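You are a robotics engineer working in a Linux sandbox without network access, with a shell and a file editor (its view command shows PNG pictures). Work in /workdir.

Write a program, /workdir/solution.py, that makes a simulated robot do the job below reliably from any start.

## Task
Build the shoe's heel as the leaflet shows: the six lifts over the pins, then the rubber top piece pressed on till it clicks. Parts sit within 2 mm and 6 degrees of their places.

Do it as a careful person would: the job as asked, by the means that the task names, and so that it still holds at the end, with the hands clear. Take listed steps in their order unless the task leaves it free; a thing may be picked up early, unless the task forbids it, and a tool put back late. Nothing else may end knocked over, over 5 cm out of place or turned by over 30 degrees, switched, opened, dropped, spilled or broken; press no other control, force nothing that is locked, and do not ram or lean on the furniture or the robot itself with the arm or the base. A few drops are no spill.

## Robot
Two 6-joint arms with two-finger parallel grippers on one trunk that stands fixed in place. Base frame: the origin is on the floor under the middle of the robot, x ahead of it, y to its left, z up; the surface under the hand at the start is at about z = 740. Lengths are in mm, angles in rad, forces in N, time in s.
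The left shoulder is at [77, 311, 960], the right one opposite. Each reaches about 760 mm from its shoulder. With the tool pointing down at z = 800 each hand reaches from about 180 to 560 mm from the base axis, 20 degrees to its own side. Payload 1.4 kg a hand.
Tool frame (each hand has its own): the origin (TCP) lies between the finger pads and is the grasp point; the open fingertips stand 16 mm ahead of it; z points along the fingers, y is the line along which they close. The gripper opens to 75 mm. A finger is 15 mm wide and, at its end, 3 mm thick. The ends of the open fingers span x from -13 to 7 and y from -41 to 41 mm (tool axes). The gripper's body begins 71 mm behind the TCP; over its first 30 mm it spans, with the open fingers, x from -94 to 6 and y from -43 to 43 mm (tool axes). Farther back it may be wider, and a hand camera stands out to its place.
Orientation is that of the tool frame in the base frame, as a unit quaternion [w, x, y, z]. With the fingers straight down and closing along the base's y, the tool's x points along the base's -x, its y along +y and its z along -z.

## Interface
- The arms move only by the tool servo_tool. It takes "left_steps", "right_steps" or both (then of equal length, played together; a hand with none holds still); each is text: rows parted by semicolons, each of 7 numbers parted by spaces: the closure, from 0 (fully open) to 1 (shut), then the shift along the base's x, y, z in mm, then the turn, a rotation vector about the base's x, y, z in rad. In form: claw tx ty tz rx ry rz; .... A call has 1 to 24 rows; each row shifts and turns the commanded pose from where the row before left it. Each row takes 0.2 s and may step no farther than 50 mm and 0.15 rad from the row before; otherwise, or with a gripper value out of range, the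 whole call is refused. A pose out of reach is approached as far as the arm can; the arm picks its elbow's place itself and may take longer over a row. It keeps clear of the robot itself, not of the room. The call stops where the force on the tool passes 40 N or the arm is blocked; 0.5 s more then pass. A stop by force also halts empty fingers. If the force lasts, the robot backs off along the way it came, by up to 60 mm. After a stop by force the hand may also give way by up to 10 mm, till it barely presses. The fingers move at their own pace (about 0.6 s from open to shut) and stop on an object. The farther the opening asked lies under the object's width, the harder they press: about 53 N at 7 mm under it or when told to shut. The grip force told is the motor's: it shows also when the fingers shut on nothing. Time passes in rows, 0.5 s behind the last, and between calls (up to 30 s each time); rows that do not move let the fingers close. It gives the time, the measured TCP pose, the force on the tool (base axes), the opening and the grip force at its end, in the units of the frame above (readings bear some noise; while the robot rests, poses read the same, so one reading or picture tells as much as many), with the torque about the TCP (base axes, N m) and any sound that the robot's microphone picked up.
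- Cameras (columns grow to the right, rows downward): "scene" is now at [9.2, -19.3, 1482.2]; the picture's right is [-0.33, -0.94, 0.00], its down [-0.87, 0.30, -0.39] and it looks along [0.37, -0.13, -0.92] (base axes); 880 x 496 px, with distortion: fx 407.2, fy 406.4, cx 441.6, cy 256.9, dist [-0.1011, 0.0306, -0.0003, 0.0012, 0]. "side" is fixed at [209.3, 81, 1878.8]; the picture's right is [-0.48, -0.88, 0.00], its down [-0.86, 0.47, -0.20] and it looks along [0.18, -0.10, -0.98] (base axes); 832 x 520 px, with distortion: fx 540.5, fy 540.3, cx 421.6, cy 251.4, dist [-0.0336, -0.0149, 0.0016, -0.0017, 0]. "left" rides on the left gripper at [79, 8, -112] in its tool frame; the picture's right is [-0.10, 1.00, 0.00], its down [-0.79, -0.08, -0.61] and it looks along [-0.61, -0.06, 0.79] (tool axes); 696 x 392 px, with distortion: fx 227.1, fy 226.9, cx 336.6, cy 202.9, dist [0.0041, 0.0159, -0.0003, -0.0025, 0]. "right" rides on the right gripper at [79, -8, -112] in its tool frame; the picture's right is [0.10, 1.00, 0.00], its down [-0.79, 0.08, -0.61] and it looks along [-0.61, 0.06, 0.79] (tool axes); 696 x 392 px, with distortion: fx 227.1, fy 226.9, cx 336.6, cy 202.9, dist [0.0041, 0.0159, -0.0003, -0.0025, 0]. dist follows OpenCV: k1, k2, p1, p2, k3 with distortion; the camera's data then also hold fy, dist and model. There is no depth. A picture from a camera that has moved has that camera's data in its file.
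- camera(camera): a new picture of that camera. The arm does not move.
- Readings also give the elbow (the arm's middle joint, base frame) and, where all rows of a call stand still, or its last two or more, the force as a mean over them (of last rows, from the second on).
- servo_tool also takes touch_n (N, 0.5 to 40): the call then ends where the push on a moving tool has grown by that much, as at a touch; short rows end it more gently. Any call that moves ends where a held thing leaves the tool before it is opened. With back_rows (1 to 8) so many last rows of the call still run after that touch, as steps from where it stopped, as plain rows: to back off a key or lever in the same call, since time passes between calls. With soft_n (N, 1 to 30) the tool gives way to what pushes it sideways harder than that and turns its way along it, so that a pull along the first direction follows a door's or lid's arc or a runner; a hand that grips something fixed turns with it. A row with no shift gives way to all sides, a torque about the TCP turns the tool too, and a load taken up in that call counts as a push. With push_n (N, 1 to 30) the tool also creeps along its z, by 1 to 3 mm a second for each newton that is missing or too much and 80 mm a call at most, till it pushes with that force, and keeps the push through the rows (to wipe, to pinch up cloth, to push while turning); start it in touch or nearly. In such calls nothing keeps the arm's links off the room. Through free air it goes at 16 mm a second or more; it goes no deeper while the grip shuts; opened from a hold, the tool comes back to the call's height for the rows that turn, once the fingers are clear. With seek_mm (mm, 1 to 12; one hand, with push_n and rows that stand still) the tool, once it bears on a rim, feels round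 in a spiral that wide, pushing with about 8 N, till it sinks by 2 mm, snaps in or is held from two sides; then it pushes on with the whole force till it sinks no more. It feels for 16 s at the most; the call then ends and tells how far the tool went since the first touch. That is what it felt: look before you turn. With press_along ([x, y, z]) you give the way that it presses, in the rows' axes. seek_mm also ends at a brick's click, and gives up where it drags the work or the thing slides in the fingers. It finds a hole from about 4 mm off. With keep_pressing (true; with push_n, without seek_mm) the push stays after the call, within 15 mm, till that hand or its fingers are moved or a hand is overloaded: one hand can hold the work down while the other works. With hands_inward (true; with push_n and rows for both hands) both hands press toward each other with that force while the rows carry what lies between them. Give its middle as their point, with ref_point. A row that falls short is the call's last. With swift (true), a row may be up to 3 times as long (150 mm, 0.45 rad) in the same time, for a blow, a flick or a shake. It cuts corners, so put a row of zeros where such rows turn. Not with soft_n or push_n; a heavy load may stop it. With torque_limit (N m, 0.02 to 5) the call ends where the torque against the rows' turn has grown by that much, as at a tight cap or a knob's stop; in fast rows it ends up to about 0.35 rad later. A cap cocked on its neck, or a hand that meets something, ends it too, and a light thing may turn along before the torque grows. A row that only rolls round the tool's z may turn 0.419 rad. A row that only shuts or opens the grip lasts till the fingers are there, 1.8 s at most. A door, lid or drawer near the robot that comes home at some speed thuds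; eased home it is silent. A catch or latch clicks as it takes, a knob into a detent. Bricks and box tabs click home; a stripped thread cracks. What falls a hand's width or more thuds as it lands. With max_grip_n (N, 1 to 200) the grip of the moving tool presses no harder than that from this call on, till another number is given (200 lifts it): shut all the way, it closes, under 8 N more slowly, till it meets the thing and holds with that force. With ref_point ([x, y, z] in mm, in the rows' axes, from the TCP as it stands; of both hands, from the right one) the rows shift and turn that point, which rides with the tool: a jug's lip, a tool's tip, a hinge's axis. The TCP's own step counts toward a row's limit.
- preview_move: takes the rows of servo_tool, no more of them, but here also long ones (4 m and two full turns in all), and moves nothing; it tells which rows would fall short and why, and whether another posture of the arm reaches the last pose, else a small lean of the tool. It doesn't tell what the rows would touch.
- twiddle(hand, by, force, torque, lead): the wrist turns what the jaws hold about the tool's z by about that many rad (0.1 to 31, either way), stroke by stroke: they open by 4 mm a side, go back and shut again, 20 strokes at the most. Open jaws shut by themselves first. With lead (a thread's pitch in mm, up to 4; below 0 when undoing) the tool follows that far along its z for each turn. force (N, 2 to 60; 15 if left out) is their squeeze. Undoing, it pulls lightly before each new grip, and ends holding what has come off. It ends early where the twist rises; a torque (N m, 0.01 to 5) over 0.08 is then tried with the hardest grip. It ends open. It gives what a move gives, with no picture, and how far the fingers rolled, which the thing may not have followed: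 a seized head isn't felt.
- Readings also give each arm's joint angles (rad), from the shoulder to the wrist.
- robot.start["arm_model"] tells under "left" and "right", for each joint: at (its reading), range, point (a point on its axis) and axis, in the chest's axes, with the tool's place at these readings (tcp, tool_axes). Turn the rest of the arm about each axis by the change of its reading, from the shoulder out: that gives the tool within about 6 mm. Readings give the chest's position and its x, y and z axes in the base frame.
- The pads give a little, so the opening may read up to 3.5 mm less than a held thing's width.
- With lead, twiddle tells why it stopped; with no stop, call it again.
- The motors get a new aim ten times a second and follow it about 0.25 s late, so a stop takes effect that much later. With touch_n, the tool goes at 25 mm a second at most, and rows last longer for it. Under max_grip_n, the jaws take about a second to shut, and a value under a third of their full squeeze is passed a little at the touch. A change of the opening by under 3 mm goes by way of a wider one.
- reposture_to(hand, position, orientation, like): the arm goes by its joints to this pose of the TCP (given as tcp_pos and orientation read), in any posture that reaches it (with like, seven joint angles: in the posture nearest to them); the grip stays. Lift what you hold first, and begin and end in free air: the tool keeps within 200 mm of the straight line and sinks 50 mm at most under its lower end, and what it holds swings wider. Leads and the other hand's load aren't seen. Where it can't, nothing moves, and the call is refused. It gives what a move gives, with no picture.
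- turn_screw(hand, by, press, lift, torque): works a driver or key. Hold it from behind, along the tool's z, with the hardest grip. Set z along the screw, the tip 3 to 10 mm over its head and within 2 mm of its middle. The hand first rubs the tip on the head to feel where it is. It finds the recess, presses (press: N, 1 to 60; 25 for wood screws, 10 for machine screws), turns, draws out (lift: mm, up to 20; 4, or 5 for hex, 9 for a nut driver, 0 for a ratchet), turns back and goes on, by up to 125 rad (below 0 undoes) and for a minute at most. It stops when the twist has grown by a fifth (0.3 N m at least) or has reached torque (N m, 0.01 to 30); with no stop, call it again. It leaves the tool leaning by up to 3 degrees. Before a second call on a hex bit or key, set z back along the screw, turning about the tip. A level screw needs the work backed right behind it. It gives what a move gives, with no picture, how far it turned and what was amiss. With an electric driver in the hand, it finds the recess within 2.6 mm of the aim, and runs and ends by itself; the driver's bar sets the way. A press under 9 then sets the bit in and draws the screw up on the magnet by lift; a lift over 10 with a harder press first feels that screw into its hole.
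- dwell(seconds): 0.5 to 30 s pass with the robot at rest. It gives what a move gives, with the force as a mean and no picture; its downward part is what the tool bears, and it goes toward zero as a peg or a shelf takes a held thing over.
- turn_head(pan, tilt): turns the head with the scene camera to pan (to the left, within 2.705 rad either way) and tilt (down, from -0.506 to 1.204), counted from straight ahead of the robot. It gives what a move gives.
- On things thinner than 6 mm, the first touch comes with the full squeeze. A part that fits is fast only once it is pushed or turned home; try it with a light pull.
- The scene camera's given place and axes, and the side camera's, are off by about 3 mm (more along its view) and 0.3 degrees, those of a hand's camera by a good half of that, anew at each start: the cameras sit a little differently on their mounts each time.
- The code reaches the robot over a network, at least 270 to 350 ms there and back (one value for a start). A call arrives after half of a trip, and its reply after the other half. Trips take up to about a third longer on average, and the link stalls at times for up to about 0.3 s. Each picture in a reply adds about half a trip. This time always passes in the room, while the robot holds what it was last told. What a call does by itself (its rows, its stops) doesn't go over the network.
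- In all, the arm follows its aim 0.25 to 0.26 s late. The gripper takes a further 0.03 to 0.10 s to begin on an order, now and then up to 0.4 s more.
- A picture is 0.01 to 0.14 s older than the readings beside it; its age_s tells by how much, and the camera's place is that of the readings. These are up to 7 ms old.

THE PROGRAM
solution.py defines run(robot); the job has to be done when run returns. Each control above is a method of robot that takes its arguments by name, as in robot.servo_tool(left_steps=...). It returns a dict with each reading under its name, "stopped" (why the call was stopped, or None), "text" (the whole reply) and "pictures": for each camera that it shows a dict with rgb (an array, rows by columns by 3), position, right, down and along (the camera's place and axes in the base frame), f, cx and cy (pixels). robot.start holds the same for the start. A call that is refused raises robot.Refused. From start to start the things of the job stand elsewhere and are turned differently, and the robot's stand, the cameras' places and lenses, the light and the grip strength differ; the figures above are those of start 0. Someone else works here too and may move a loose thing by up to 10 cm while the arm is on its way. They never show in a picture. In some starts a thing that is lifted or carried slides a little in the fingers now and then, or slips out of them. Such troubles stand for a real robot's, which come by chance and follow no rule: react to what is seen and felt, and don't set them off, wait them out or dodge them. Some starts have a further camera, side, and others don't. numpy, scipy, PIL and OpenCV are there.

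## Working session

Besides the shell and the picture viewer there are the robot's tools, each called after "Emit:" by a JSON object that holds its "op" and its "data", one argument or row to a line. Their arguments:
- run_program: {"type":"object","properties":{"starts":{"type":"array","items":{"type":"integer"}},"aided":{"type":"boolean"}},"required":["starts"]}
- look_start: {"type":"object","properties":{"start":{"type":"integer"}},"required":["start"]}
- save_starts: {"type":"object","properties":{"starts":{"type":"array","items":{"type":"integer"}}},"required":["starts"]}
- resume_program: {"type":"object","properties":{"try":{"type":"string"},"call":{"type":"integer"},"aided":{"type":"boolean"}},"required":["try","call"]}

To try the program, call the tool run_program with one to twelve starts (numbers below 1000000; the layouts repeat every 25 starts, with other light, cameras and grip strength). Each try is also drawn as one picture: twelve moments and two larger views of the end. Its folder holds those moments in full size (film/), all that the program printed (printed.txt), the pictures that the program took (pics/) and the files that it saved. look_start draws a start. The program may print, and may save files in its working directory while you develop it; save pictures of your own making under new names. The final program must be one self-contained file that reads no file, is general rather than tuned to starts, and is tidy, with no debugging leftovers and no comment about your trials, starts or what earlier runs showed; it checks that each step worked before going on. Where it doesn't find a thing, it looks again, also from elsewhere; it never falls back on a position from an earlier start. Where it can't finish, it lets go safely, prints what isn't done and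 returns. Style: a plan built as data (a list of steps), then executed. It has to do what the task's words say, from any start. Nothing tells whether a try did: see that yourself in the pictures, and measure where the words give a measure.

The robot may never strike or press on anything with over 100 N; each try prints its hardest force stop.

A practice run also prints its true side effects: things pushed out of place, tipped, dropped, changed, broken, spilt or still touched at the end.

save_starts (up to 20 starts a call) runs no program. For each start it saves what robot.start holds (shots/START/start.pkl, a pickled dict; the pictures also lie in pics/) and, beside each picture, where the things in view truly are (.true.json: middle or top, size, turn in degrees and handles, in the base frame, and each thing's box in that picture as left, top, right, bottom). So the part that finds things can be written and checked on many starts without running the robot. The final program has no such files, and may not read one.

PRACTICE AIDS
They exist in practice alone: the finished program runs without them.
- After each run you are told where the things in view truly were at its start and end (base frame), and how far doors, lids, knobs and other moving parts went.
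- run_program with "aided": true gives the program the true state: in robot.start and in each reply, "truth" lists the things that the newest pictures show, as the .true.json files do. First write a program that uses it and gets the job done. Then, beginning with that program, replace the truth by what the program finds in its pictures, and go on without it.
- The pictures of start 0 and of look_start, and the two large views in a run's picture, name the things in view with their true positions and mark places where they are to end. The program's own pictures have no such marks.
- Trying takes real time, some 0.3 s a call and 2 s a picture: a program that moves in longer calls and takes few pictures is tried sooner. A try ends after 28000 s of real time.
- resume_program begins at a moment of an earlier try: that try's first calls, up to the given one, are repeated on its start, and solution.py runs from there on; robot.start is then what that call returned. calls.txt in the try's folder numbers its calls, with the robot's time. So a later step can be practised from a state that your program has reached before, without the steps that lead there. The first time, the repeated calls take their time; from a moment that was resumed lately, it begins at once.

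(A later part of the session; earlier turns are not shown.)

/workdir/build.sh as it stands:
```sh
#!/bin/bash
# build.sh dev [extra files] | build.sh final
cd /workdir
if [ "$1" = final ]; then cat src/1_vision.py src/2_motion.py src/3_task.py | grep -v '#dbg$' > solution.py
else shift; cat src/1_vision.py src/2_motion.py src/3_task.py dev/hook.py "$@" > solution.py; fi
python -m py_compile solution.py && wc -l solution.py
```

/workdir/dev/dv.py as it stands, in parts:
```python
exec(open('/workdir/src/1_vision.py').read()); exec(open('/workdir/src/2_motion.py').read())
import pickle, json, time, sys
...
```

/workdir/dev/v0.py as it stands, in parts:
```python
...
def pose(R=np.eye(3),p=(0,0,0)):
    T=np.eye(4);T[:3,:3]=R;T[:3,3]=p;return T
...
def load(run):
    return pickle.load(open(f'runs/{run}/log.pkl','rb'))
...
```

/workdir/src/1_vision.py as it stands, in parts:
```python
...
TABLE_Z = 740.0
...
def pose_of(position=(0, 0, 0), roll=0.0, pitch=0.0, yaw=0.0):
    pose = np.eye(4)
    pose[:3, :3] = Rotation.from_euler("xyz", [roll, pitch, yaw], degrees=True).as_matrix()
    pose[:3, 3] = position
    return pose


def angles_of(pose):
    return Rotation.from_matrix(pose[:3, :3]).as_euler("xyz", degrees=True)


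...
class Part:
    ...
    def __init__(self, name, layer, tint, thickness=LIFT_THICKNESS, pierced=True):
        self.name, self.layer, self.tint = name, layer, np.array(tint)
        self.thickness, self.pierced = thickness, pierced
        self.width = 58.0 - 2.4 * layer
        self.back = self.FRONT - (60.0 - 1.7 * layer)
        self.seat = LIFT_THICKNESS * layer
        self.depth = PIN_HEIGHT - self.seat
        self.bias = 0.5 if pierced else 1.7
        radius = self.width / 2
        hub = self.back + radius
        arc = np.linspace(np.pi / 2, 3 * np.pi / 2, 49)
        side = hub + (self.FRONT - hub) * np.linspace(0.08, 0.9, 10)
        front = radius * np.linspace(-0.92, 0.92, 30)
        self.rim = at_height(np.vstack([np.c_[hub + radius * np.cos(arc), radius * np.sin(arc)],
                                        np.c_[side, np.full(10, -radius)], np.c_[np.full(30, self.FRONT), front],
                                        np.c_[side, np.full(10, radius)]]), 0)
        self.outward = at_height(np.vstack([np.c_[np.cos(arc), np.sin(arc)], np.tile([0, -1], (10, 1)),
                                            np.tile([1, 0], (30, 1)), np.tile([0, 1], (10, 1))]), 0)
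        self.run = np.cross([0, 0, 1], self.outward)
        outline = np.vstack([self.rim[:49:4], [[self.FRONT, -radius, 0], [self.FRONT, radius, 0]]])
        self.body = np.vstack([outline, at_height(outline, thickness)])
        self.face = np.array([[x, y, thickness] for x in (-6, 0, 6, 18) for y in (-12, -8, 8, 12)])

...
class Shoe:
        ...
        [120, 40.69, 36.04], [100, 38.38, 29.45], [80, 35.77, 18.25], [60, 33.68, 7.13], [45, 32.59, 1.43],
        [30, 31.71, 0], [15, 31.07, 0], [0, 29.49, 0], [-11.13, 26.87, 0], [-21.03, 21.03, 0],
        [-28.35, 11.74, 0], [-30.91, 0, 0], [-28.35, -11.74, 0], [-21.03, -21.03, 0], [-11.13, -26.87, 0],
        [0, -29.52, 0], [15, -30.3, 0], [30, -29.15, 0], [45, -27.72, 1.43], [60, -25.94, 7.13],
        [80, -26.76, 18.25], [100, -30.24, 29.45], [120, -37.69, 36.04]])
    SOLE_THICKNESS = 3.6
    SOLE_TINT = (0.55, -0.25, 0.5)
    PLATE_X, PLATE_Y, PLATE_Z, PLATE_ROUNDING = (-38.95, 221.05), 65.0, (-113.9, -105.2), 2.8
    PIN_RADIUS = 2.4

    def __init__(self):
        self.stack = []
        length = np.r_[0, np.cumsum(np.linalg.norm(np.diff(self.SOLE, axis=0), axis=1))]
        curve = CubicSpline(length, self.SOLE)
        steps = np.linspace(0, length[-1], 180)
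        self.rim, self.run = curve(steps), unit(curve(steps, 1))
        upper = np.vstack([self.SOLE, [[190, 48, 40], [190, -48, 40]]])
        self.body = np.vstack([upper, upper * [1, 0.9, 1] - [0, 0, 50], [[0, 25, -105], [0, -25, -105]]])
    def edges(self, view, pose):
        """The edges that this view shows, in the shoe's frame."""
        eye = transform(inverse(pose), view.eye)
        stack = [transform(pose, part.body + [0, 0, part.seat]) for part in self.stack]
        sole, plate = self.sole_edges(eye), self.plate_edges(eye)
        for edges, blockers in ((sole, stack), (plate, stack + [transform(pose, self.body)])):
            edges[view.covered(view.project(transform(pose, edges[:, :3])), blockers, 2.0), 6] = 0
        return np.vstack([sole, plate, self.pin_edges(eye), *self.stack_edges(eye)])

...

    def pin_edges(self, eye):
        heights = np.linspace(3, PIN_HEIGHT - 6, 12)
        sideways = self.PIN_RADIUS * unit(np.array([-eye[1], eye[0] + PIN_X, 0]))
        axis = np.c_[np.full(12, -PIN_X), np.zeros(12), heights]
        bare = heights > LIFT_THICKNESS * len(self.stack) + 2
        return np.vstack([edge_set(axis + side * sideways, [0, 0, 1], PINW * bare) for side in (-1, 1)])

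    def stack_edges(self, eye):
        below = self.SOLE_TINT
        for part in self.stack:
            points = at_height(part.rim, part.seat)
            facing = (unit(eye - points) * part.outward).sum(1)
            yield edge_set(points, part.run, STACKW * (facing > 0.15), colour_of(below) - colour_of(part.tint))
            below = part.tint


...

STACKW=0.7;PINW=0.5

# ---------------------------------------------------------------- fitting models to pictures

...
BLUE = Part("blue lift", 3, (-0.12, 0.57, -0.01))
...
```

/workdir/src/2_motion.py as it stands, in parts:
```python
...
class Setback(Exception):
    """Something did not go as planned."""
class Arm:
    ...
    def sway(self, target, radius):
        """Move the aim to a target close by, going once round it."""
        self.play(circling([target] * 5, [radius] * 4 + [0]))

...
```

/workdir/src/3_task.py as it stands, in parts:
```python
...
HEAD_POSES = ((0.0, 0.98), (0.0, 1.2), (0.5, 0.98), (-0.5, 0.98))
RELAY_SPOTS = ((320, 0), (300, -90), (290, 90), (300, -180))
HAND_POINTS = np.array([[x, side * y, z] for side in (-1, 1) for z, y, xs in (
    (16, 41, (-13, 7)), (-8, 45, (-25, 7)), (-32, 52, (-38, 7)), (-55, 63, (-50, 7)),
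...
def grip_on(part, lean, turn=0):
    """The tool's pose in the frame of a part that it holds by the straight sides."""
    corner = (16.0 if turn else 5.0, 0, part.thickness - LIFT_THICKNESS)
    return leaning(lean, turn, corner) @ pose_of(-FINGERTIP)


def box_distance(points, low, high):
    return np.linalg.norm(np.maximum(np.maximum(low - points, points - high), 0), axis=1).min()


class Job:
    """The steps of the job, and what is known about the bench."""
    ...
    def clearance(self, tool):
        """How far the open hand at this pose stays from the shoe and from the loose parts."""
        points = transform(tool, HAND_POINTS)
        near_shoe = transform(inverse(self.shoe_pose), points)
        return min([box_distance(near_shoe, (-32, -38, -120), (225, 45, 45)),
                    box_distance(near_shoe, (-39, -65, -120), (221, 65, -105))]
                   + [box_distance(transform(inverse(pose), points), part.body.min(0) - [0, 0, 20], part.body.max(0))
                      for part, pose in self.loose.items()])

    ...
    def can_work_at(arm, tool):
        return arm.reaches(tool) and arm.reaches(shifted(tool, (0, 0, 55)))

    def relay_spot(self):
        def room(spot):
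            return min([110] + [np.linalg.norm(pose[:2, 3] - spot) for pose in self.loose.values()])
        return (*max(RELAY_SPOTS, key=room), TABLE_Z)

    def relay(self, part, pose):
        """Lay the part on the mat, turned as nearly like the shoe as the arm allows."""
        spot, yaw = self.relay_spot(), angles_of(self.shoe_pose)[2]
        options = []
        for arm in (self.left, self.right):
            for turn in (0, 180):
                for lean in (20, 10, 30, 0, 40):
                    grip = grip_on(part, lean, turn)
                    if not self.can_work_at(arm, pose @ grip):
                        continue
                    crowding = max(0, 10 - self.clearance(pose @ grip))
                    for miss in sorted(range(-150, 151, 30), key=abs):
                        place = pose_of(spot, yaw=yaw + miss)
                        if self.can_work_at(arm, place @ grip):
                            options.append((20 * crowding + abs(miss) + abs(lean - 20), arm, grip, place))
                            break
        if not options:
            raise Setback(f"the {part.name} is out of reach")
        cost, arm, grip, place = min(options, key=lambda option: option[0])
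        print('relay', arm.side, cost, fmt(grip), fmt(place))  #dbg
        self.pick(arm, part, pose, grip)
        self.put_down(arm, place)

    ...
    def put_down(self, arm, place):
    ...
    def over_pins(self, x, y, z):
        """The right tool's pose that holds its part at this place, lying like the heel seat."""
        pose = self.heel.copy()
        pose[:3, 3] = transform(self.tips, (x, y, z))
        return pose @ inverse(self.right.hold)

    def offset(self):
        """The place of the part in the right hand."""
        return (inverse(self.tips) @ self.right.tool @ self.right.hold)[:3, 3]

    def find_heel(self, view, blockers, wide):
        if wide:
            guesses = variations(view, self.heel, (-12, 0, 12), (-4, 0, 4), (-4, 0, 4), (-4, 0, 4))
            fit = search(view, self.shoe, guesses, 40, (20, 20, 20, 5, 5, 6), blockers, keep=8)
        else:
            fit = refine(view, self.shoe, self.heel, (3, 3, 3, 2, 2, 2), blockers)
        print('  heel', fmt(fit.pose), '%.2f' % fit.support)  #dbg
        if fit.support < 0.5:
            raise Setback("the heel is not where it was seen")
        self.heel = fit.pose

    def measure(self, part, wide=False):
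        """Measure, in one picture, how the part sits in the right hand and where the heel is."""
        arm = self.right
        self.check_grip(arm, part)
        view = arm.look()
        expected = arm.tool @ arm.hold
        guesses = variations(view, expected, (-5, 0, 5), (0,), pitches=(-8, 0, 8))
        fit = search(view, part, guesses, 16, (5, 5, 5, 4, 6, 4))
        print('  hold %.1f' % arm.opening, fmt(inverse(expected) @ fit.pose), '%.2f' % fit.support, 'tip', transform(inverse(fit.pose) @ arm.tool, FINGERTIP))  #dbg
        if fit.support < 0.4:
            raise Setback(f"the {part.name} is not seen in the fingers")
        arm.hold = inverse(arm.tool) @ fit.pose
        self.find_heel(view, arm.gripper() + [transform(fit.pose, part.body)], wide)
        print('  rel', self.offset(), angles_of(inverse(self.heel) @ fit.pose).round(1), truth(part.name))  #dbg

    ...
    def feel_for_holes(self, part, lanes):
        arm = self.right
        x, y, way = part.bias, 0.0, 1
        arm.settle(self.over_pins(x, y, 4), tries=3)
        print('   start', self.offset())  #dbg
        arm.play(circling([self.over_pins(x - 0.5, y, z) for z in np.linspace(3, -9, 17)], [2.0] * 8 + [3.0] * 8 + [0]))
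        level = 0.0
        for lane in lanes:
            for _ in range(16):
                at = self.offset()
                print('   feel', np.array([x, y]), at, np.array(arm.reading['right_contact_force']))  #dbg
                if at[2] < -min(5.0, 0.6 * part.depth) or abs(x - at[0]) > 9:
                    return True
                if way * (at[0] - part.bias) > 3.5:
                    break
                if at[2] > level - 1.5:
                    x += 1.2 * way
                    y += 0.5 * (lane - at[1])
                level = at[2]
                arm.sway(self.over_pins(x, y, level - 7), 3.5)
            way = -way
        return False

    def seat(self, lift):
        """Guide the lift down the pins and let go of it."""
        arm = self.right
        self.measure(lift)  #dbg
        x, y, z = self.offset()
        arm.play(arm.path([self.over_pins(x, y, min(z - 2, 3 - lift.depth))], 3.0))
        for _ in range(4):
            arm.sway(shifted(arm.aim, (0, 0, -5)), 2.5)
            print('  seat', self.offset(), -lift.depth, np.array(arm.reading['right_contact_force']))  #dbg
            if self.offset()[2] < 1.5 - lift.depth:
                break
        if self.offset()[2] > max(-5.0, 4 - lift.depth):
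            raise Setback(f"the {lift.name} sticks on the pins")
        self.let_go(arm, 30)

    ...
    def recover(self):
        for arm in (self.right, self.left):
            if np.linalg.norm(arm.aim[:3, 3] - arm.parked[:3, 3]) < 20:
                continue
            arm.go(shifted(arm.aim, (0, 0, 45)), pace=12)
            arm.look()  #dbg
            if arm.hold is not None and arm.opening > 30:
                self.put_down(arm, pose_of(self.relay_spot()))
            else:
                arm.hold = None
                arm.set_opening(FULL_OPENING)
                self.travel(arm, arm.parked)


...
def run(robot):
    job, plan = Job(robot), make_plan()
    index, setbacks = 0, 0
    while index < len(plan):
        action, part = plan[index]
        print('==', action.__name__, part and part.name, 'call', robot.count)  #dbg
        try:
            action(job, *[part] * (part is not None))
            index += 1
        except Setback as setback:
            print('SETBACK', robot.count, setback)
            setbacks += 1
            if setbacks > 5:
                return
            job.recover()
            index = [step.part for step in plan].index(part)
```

```bash
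cd /workdir; for s in 3 5 12; do echo "--- $s"; awk '/== thread/{printf "\n%s %s:",$3,$4} /feel/{n=split($0,a,"]"); gsub(/ +/," ",a[2]); printf "%s]",a[2]} /  seat /{n=split($0,a,"]"); gsub(/ +/," ",a[1]); printf "%s]",a[1]} /press [0-9]/{n=split($0,a,"]"); gsub(/ +/," ",a[1]); printf "%s]",a[1]}' runs/013_start$s/out.txt | cut -c1-700; echo; done; grep -h SEATED runs/013_start{3,5,12,4}/out.txt | cut -c1-130
```

```text
--- 3

brown lift: [ 1.14 -0.1 -9.76] seat [ 2.07 -0.24 -40.96]
cream lift: [ 0.01 0.35 -9.74] seat [ 1.4 -0.22 -34.42]
red lift: [ 0.56 0.65 -10.68] seat [ 1.88 1.22 -29.07]
blue lift: [ 0.09 0.8 -9.58] seat [ 0.8 -0.06 -22.28]
green lift: [ 0.69 0.43 -9.61] seat [ 2. 0.4 -16.34]
orange lift: [-0.41 0.19 -9.49] seat [ 1.01 0.13 -10.03]
rubber top: [ 1.56 0.48 -1.71] [ 1.45 0.53 -3.61] press 10 [ 1.4 0.97 -3.93] press 16 [ 2.22 -0.22 -4.94]

--- 5

brown lift: [ 2.33 1.02 -3.64] [ 2.47 0.74 -10.14] seat [ 3.49 0.02 -37.87] seat [ 3.55 -0.14 -37.98] seat [ 3.74 -0.45 -38.28] seat [ 3.89 -0.49 -38.39]
cream lift: [ 1.46 0.15 -6.17] seat [ 2.4 -0.37 -34.23]
red lift: [ 1.66 1.14 -7.67] seat [ 2.89 0.15 -26.27] seat [ 3.35 -0.64 -26.27] seat [ 3.52 -0.84 -26.67]
blue lift: [ 1.44 0.44 -9.01] seat [ 1.52 -1.07 -22.16]
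green lift: [ 1.7 1.24 -6.42] seat [ 2.25 -1.02 -17.07]
orange lift: [ 1.07 -0.23 -8.77] seat [ 1.38 -0.64 -8.85]
rubber top: [ 2.96 0.84 -3.32] press 10 [ 3.45 0.83 -3.76] press 16 [ 3.27 1.2 -3.96] press 22 [ 3.59 -0.26 -5.27]

--- 12

brown lift: [ -0.39 0.66 -10.84] seat [ 2.97 0.54 -39.45]
cream lift: [ 0.7 -0.39 -9.24] seat [ 1.1 1.05 -33.86]
red lift: [ 0.59 -0.48 -10.07] seat [ 2.47 1.45 -27.28]
blue lift: [ 0.58 0.04 -8.76] seat [ 0.84 1.27 -22.59]
green lift: [0.84 0.25 0.99] [1.09 0.15 0.91] [1.33 0.02 0.82] [2.02 0.05 0.23] [ 3.52 0.18 -8.54] seat [ 4.72 0.97 -14.61]
orange lift: [-0.4 -0.21 -9.07] seat [ 0.99 0.5 -9.22]
rubber top: [ 2.37 0.39 -4.95] press 10 [ 3.18 -0.01 -5.13] press 16 [ 2.64 0.32 -6.43]

  SEATED [ 1.78 -0.19 -1.43] [-0.3  0.6 -0.1] 0.71 tint 0.15 true [491.0, -46.0, 861.0] -5 0
  SEATED [ 0.62 -0.37 -0.18] [-0.1  1.2 -0.2] 0.77 tint 0.15 true [492.0, -46.0, 867.0] -6 0
  SEATED [ 1.8   0.58 -0.94] [-0.2  0.5  0.1] 0.81 tint 0.15 true [493.0, -46.0, 873.0] -5 0
  SEATED [ 0.11 -0.31  0.5 ] [-0.4  1.2 -0.2] 0.67 tint 0.14 true [494.0, -46.0, 879.0] -5 0
  SEATED [ 1.39  0.24 -0.95] [-0.4  0.7 -0.7] 0.66 tint 0.09 true [494.0, -46.0, 885.0] -5 0
  SEATED [ 0.54 -0.15 -0.63] [0.3 0.1 0. ] 0.86 tint 0.11 true [495.0, -46.0, 891.0] -5 0
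  SEATED [ 1.65 -0.23 -0.63] [ 0.1 -0.3 -0.1] 0.90 tint 0.12 true [496.0, -46.0, 899.0] -6 0
  SEATED [ 2.75  0.38 -1.72] [-0.3  0.6 -0.2] 0.71 tint 0.19 true [503.0, -26.0, 861.0] 0 0
  SEATED [ 1.45  0.22 -0.51] [-0.1  0.9  0.9] 0.72 tint 0.26 true [504.0, -26.0, 867.0] 1 0
  SEATED [ 2.57  0.42 -1.36] [0.  0.4 0.9] 0.77 tint 0.22 true [505.0, -26.0, 873.0] 1 0
  SEATED [ 1.14 -0.1  -1.05] [0.  0.3 0.9] 0.77 tint 0.22 true [505.0, -27.0, 879.0] 1 0
  SEATED [ 2.4  -0.12 -1.81] [-0.1  0.2 -1. ] 0.71 tint 0.17 true [506.0, -27.0, 885.0] -1 0
  SEATED [ 0.96  0.12 -0.69] [-0.1  0.3  0.1] 0.80 tint 0.19 true [507.0, -26.0, 891.0] 0 0
  SEATED [ 2.39  0.03 -1.01] [ 0.1 -0.  -0.4] 0.90 tint 0.20 true [508.0, -26.0, 899.0] 0 0
  SEATED [ 0.82  0.01 -2.77] [-0.5 -3.9 -0.9] 0.59 tint 0.08 true [476.0, -85.0, 861.0] 18 0
  SEATED [ 0.65 -0.1  -0.28] [0.1 1.5 0.4] 0.77 tint 0.06 true [476.0, -84.0, 867.0] 18 0
  SEATED [ 0.97  0.19 -0.57] [-0.4  1.5 -0.2] 0.69 tint 0.09 true [477.0, -84.0, 873.0] 18 0
  SEATED [-0.12 -0.07  0.02] [-0.2  1.9  0.4] 0.62 tint 0.06 true [477.0, -84.0, 879.0] 18 0
  SEATED [ 2.51  0.26 -2.04] [-0.2  0.9 -0. ] 0.61 tint 0.07 true [479.0, -83.0, 885.0] 18 0
  SEATED [-0.84 -0.11 -0.23] [-0.   0.1  1.6] 0.67 tint 0.08 true [479.0, -83.0, 891.0] 20 0
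  SEATED [ 2.01 -0.22 -1.87] [-0.1 -0.2 -0.6] 0.86 tint 0.06 true [480.0, -83.0, 899.0] 18 0
  SEATED [ 2.2   0.34 -1.36] [-0.2  1.  -0.2] 0.62 tint 0.16 true [480.0, -51.0, 861.0] -6 0
  SEATED [-0.3  -0.16 -3.31] [-0.5 -0.3 -0.1] 0.73 tint 0.15 true [480.0, -51.0, 867.0] -6 0
  SEATED [ 0.38 -0.46 -3.77] [ 0.  -0.9 -0.6] 0.72 tint 0.13 true [482.0, -52.0, 873.0] -6 0
  SEATED [-0.31  0.28 -4.04] [ 0.  -0.6  0.7] 0.73 tint 0.12 true [482.0, -51.0, 879.0] -6 0
  SEATED [ 0.82  0.16 -5.51] [-0.4 -0.4  0.6] 0.61 tint 0.10 true [483.0, -51.0, 885.0] -5 0
  SEATED [-0.81  0.19 -3.63] [ 0.1 -1.4  0. ] 0.84 tint 0.14 true [484.0, -51.0, 891.0] -6 0
  SEATED [-0.33 -0.33 -3.35] [-0.1 -1.8 -0.1] 0.87 tint 0.15 true [485.0, -52.0, 899.0] -6 0
```

```bash
cd /workdir; export OMP_NUM_THREADS=1 OPENBLAS_NUM_THREADS=1; python dev/t_dry.py | cut -c1-220
```

```text
0 [484.13 -41.61 859.  ] [ 0.  0. -9.] 28 R205 L[30, 40] R112 L[20, 30, 40] L[0, 10, 20, 30, 40] R118 L[20, 30, 40] | spot True [0, 10, 20, 30, 40] 0.2s
1 [486.13 -20.19 859.  ] [  0.   0. -15.] 32 R203 L[30, 40] R130 L[20, 30, 40] L[0, 10, 20, 30, 40] R116 L[20, 30, 40] | spot True [0, 10, 20, 30, 40] 0.2s
2 [482.01 -11.39 859.  ] [ 0.  0. -1.] 32 R242 L[0, 10, 20, 30, 40] R143 L[20, 30, 40] L[0, 10, 20, 30, 40] R154 L[10, 20, 30, 40] | spot True [0, 10, 20, 30, 40] 0.1s
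3 [490.5  -45.38 859.  ] [ 0.  0. -6.] 28 R189 L[30, 40] R110 L[20, 30, 40] L[0, 10, 20, 30, 40] R101 L[10, 20, 30, 40] | spot True [0, 10, 20, 30, 40] 0.1s
4 [479.5  -51.38 859.  ] [ 0.  0. -6.] 24 R192 L[30, 40] R142 L[20, 30, 40] L[0, 10, 20, 30, 40] R109 L[20, 30, 40] | spot True [0, 10, 20, 30, 40] 0.2s
5 [503. -27. 859.] [0. 0. 0.] 32 R235 L[40] R156 L[20, 30, 40] L[0, 10, 20, 30, 40] R141 L[20, 30, 40] | spot True [0, 10, 20, 30, 40] 0.2s
6 [487.06 -35.21 859.  ] [0. 0. 2.] 28 R206 L[30, 40] R137 L[20, 30, 40] L[0, 10, 20, 30, 40] R120 L[20, 30, 40] | spot True [0, 10, 20, 30, 40] 0.2s
7 [493.06 -41.21 859.  ] [0. 0. 2.] 28 R210 L[30, 40] R127 L[20, 30, 40] L[0, 10, 20, 30, 40] R120 L[20, 30, 40] | spot True [0, 10, 20, 30, 40] 0.1s
8 [491.13 -20.61 859.  ] [ 0.  0. -9.] 32 R206 L[30, 40] R130 L[10, 20, 30, 40] L[0, 10, 20, 30, 40] R117 L[10, 20, 30, 40] | spot True [0, 10, 20, 30, 40] 0.1s
9 [481.06 -63.21 859.  ] [0. 0. 2.] 24 R167 L[30, 40] R83 L[20, 30, 40] L[0, 10, 20, 30, 40] R80 L[20, 30, 40] | spot True [0, 10, 20, 30, 40] 0.1s
10 [486.01 -59.13 859.  ] [ 0.  0. 12.] 24 R187 L[30, 40] R105 L[20, 30, 40] L[0, 10, 20, 30, 40] R100 L[10, 20, 30, 40] | spot True [0, 10, 20, 30, 40] 0.1s
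11 [485.35 -43.98 859.  ] [ 0.  0. -5.] 28 R193 L[30, 40] R102 L[20, 30, 40] L[0, 10, 20, 30, 40] R106 L[10, 20, 30, 40] | spot True [0, 10, 20, 30, 40] 0.1s
12 [475.5  -85.43 859.  ] [ 0.  0. 18.] 20 R187 L[30, 40] R87 L[20, 30, 40] L[0, 10, 20, 30, 40] R114 L[10, 20, 30, 40] | spot True [0, 10, 20, 30, 40] 0.1s
13 [492.69 -60.21 859.  ] [0. 0. 7.] 24 R205 L[30, 40] R113 L[20, 30, 40] L[0, 10, 20, 30, 40] R119 L[10, 20, 30, 40] | spot True [0, 10, 20, 30, 40] 0.1s
14 [486.22 -53.42 859.  ] [0. 0. 4.] 24 R156 L[30, 40] R78 L[20, 30, 40] L[0, 10, 20, 30, 40] R69 L[20, 30, 40] | spot True [0, 10, 20, 30, 40] 0.2s
15 [493.13 -18.19 859.  ] [  0.   0. -15.] 36 R199 L[30, 40] R169 L[20, 30, 40] L[0, 10, 20, 30, 40] R118 L[10, 20, 30, 40] | spot True [0, 10, 20, 30, 40] 0.1s
```

```bash
cd /workdir; python - <<'EOF'
import re
p='src/1_vision.py'; s=open(p).read()
s=s.replace("\nSTACKW=0.7;PINW=0.5\n","\n")
s=s.replace("STACKW * (facing > 0.15)","0.6 * (facing > 0.15)")
a=s.index("    def pin_edges"); b=s.index("    def stack_edges")
s=s[:a]+s[b:]
s=s.replace("np.vstack([sole, plate, self.pin_edges(eye), *self.stack_edges(eye)])","np.vstack([sole, plate, *self.stack_edges(eye)])")
s=s.replace("    PIN_RADIUS = 2.4\n","")
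s=s.replace("self.bias = 0.5 if pierced else 1.7","self.bias = 0.4 if pierced else 1.0")
open(p,'w').write(s)

p='src/3_task.py'; s=open(p).read()
s=s.replace("RELAY_SPOTS = ((320, 0), (300, -90), (290, 90), (300, -180))\n","""RELAY_SPOTS = [(350, y, TABLE_Z) for y in (0, -40, 40, -80, 80, -120, 120, -160, -200)]
PLATFORM = ((-300, -400, 0), (160, 400, 890))
""")
s=s.replace("""        return min([box_distance(near_shoe, (-32, -38, -120), (225, 45, 45)),
""","""        return min([box_distance(points, *PLATFORM) - 30, box_distance(near_shoe, (-32, -38, -120), (225, 45, 45)),
""")
s=s.replace('''"""How far the open hand at this pose stays from the shoe and from the loose parts."""''','''"""How far the open hand at this pose stays from the robot's platform, the shoe and the loose parts."""''')
s=s.replace("""        def room(spot):
            return min([110] + [np.linalg.norm(pose[:2, 3] - spot) for pose in self.loose.values()])
        return (*max(RELAY_SPOTS, key=room), TABLE_Z)
""","""        def room(spot):
            return min([110] + [np.linalg.norm(pose[:3, 3] - spot) for pose in self.loose.values()])
        return max(RELAY_SPOTS, key=room)
""")
s=s.replace("for lean in (20, 10, 30, 0, 40):","for lean in (20, 10, 30, 0, 40, -10, -20):")
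s=s.replace("""                        if self.can_work_at(arm, place @ grip):
                            options""","""                        if self.can_work_at(arm, place @ grip) and self.clearance(place @ grip) > 0:
                            options""")
s=s.replace("if fit.support < 0.5:\n            raise Setback(\"the heel","if fit.support < 0.4:\n            raise Setback(\"the heel")
s=s.replace("""                if at[2] < -min(5.0, 0.6 * part.depth) or abs(x - at[0]) > 9:
                    return True
                if way * (at[0] - part.bias) > 3.5:
                    break
                if at[2] > level - 1.5:
""","""                if at[2] < -min(5.0, 0.6 * part.depth):
                    return True
                if abs(x - at[0]) > 9:
                    if self.sinks(part):
                        return True
                    break
                if way * (at[0] - part.bias) > 3.5:
                    break
                if at[2] > level - 1.5:
""")
s=s.replace("""    def seat(self, lift):""","""    def sinks(self, part):
        \"\"\"Ease the sideways push on a part that has caught, and tell whether it then goes down.\"\"\"
        x, y, z = self.offset()
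        for push in (7, 11):
            self.right.sway(self.over_pins(x, y, z - push), 2.5)
        print('   sinks', np.array([x, y, z]), self.offset())  #dbg
        return self.offset()[2] < -min(5.0, 0.6 * part.depth)

    def seat(self, lift):""")
s=s.replace("self.put_down(arm, pose_of(self.relay_spot()))","self.put_down(arm, pose_of(self.relay_spot(), yaw=angles_of(self.shoe_pose)[2]))")
s=s.replace("            print('SETBACK', robot.count, setback)\n","            print('SETBACK', robot.count, setback)  #dbg\n")
open(p,'w').write(s)
EOF
sed -n '/def feel_for_holes/,/def seat/p' src/3_task.py; ./build.sh dev; export OMP_NUM_THREADS=1 OPENBLAS_NUM_THREADS=1; python - <<'EOF'
exec(open('dev/dv.py').read()); exec(open('src/3_task.py').read())
class R: pass
r=R(); r.start=pickle.load(open(f'shots/0/start.pkl','rb')); j=Job(r)
for sx,sy,yaw in ((475,-85,18),(493,-18,-15),(482,-11,-1)):
    j.shoe_pose=pose_of((sx,sy,859),yaw=yaw)
    for x in (335,350,365): print(sx,sy,yaw,x,[round(j.clearance(pose_of((x,0,740),yaw=yaw)@grip_on(BLUE,l))) for l in (0,10,20,28,36,40)],[round(j.clearance(pose_of((x,0,790),yaw=yaw)@grip_on(BLUE,l))) for l in (0,10,20,28,36,40)])
EOF
```

```text
    def feel_for_holes(self, part, lanes):
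        arm = self.right
        x, y, way = part.bias, 0.0, 1
        arm.settle(self.over_pins(x, y, 4), tries=3)
        print('   start', self.offset())  #dbg
        arm.play(circling([self.over_pins(x - 0.5, y, z) for z in np.linspace(3, -9, 17)], [2.0] * 8 + [3.0] * 8 + [0]))
        level = 0.0
        for lane in lanes:
            for _ in range(16):
                at = self.offset()
                print('   feel', np.array([x, y]), at, np.array(arm.reading['right_contact_force']))  #dbg
                if at[2] < -min(5.0, 0.6 * part.depth):
                    return True
                if abs(x - at[0]) > 9:
                    if self.sinks(part):
                        return True
                    break
                if way * (at[0] - part.bias) > 3.5:
                    break
                if at[2] > level - 1.5:
                    x += 1.2 * way
                    y += 0.5 * (lane - at[1])
                level = at[2]
                arm.sway(self.over_pins(x, y, level - 7), 3.5)
            way = -way
        return False

    def sinks(self, part):
        """Ease the sideways push on a part that has caught, and tell whether it then goes down."""
        x, y, z = self.offset()
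        for push in (7, 11):
            self.right.sway(self.over_pins(x, y, z - push), 2.5)
        print('   sinks', np.array([x, y, z]), self.offset())  #dbg
        return self.offset()[2] < -min(5.0, 0.6 * part.depth)

    def seat(self, lift):
988 solution.py
475 -85 18 335 [21, 31, 27, 17, 10, 7] [21, 31, 27, 17, 10, 7]
475 -85 18 350 [11, 16, 29, 30, 25, 22] [11, 16, 29, 32, 25, 22]
475 -85 18 365 [7, 7, 14, 19, 20, 21] [7, 7, 14, 25, 31, 36]
493 -18 -15 335 [19, 36, 26, 16, 8, 6] [19, 36, 26, 16, 8, 6]
493 -18 -15 350 [5, 21, 41, 31, 23, 21] [5, 21, 41, 31, 23, 21]
493 -18 -15 365 [0, 7, 26, 43, 38, 36] [0, 7, 26, 44, 38, 36]
482 -11 -1 335 [9, 26, 26, 15, 7, 5] [9, 26, 26, 15, 7, 5]
482 -11 -1 350 [0, 11, 30, 30, 22, 20] [0, 11, 30, 30, 22, 20]
482 -11 -1 365 [0, 0, 15, 32, 37, 35] [0, 0, 15, 33, 37, 35]
```

```bash
cd /workdir; python - <<'EOF'
p='src/3_task.py'; s=open(p).read()
s=s.replace("""                    if self.sinks(part):
                        return True
                    break
""","""                    if self.sinks(part):
                        return True
                    x = at[0]
                    break
""")
open(p,'w').write(s)
EOF
./build.sh dev
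```

```text
989 solution.py
```

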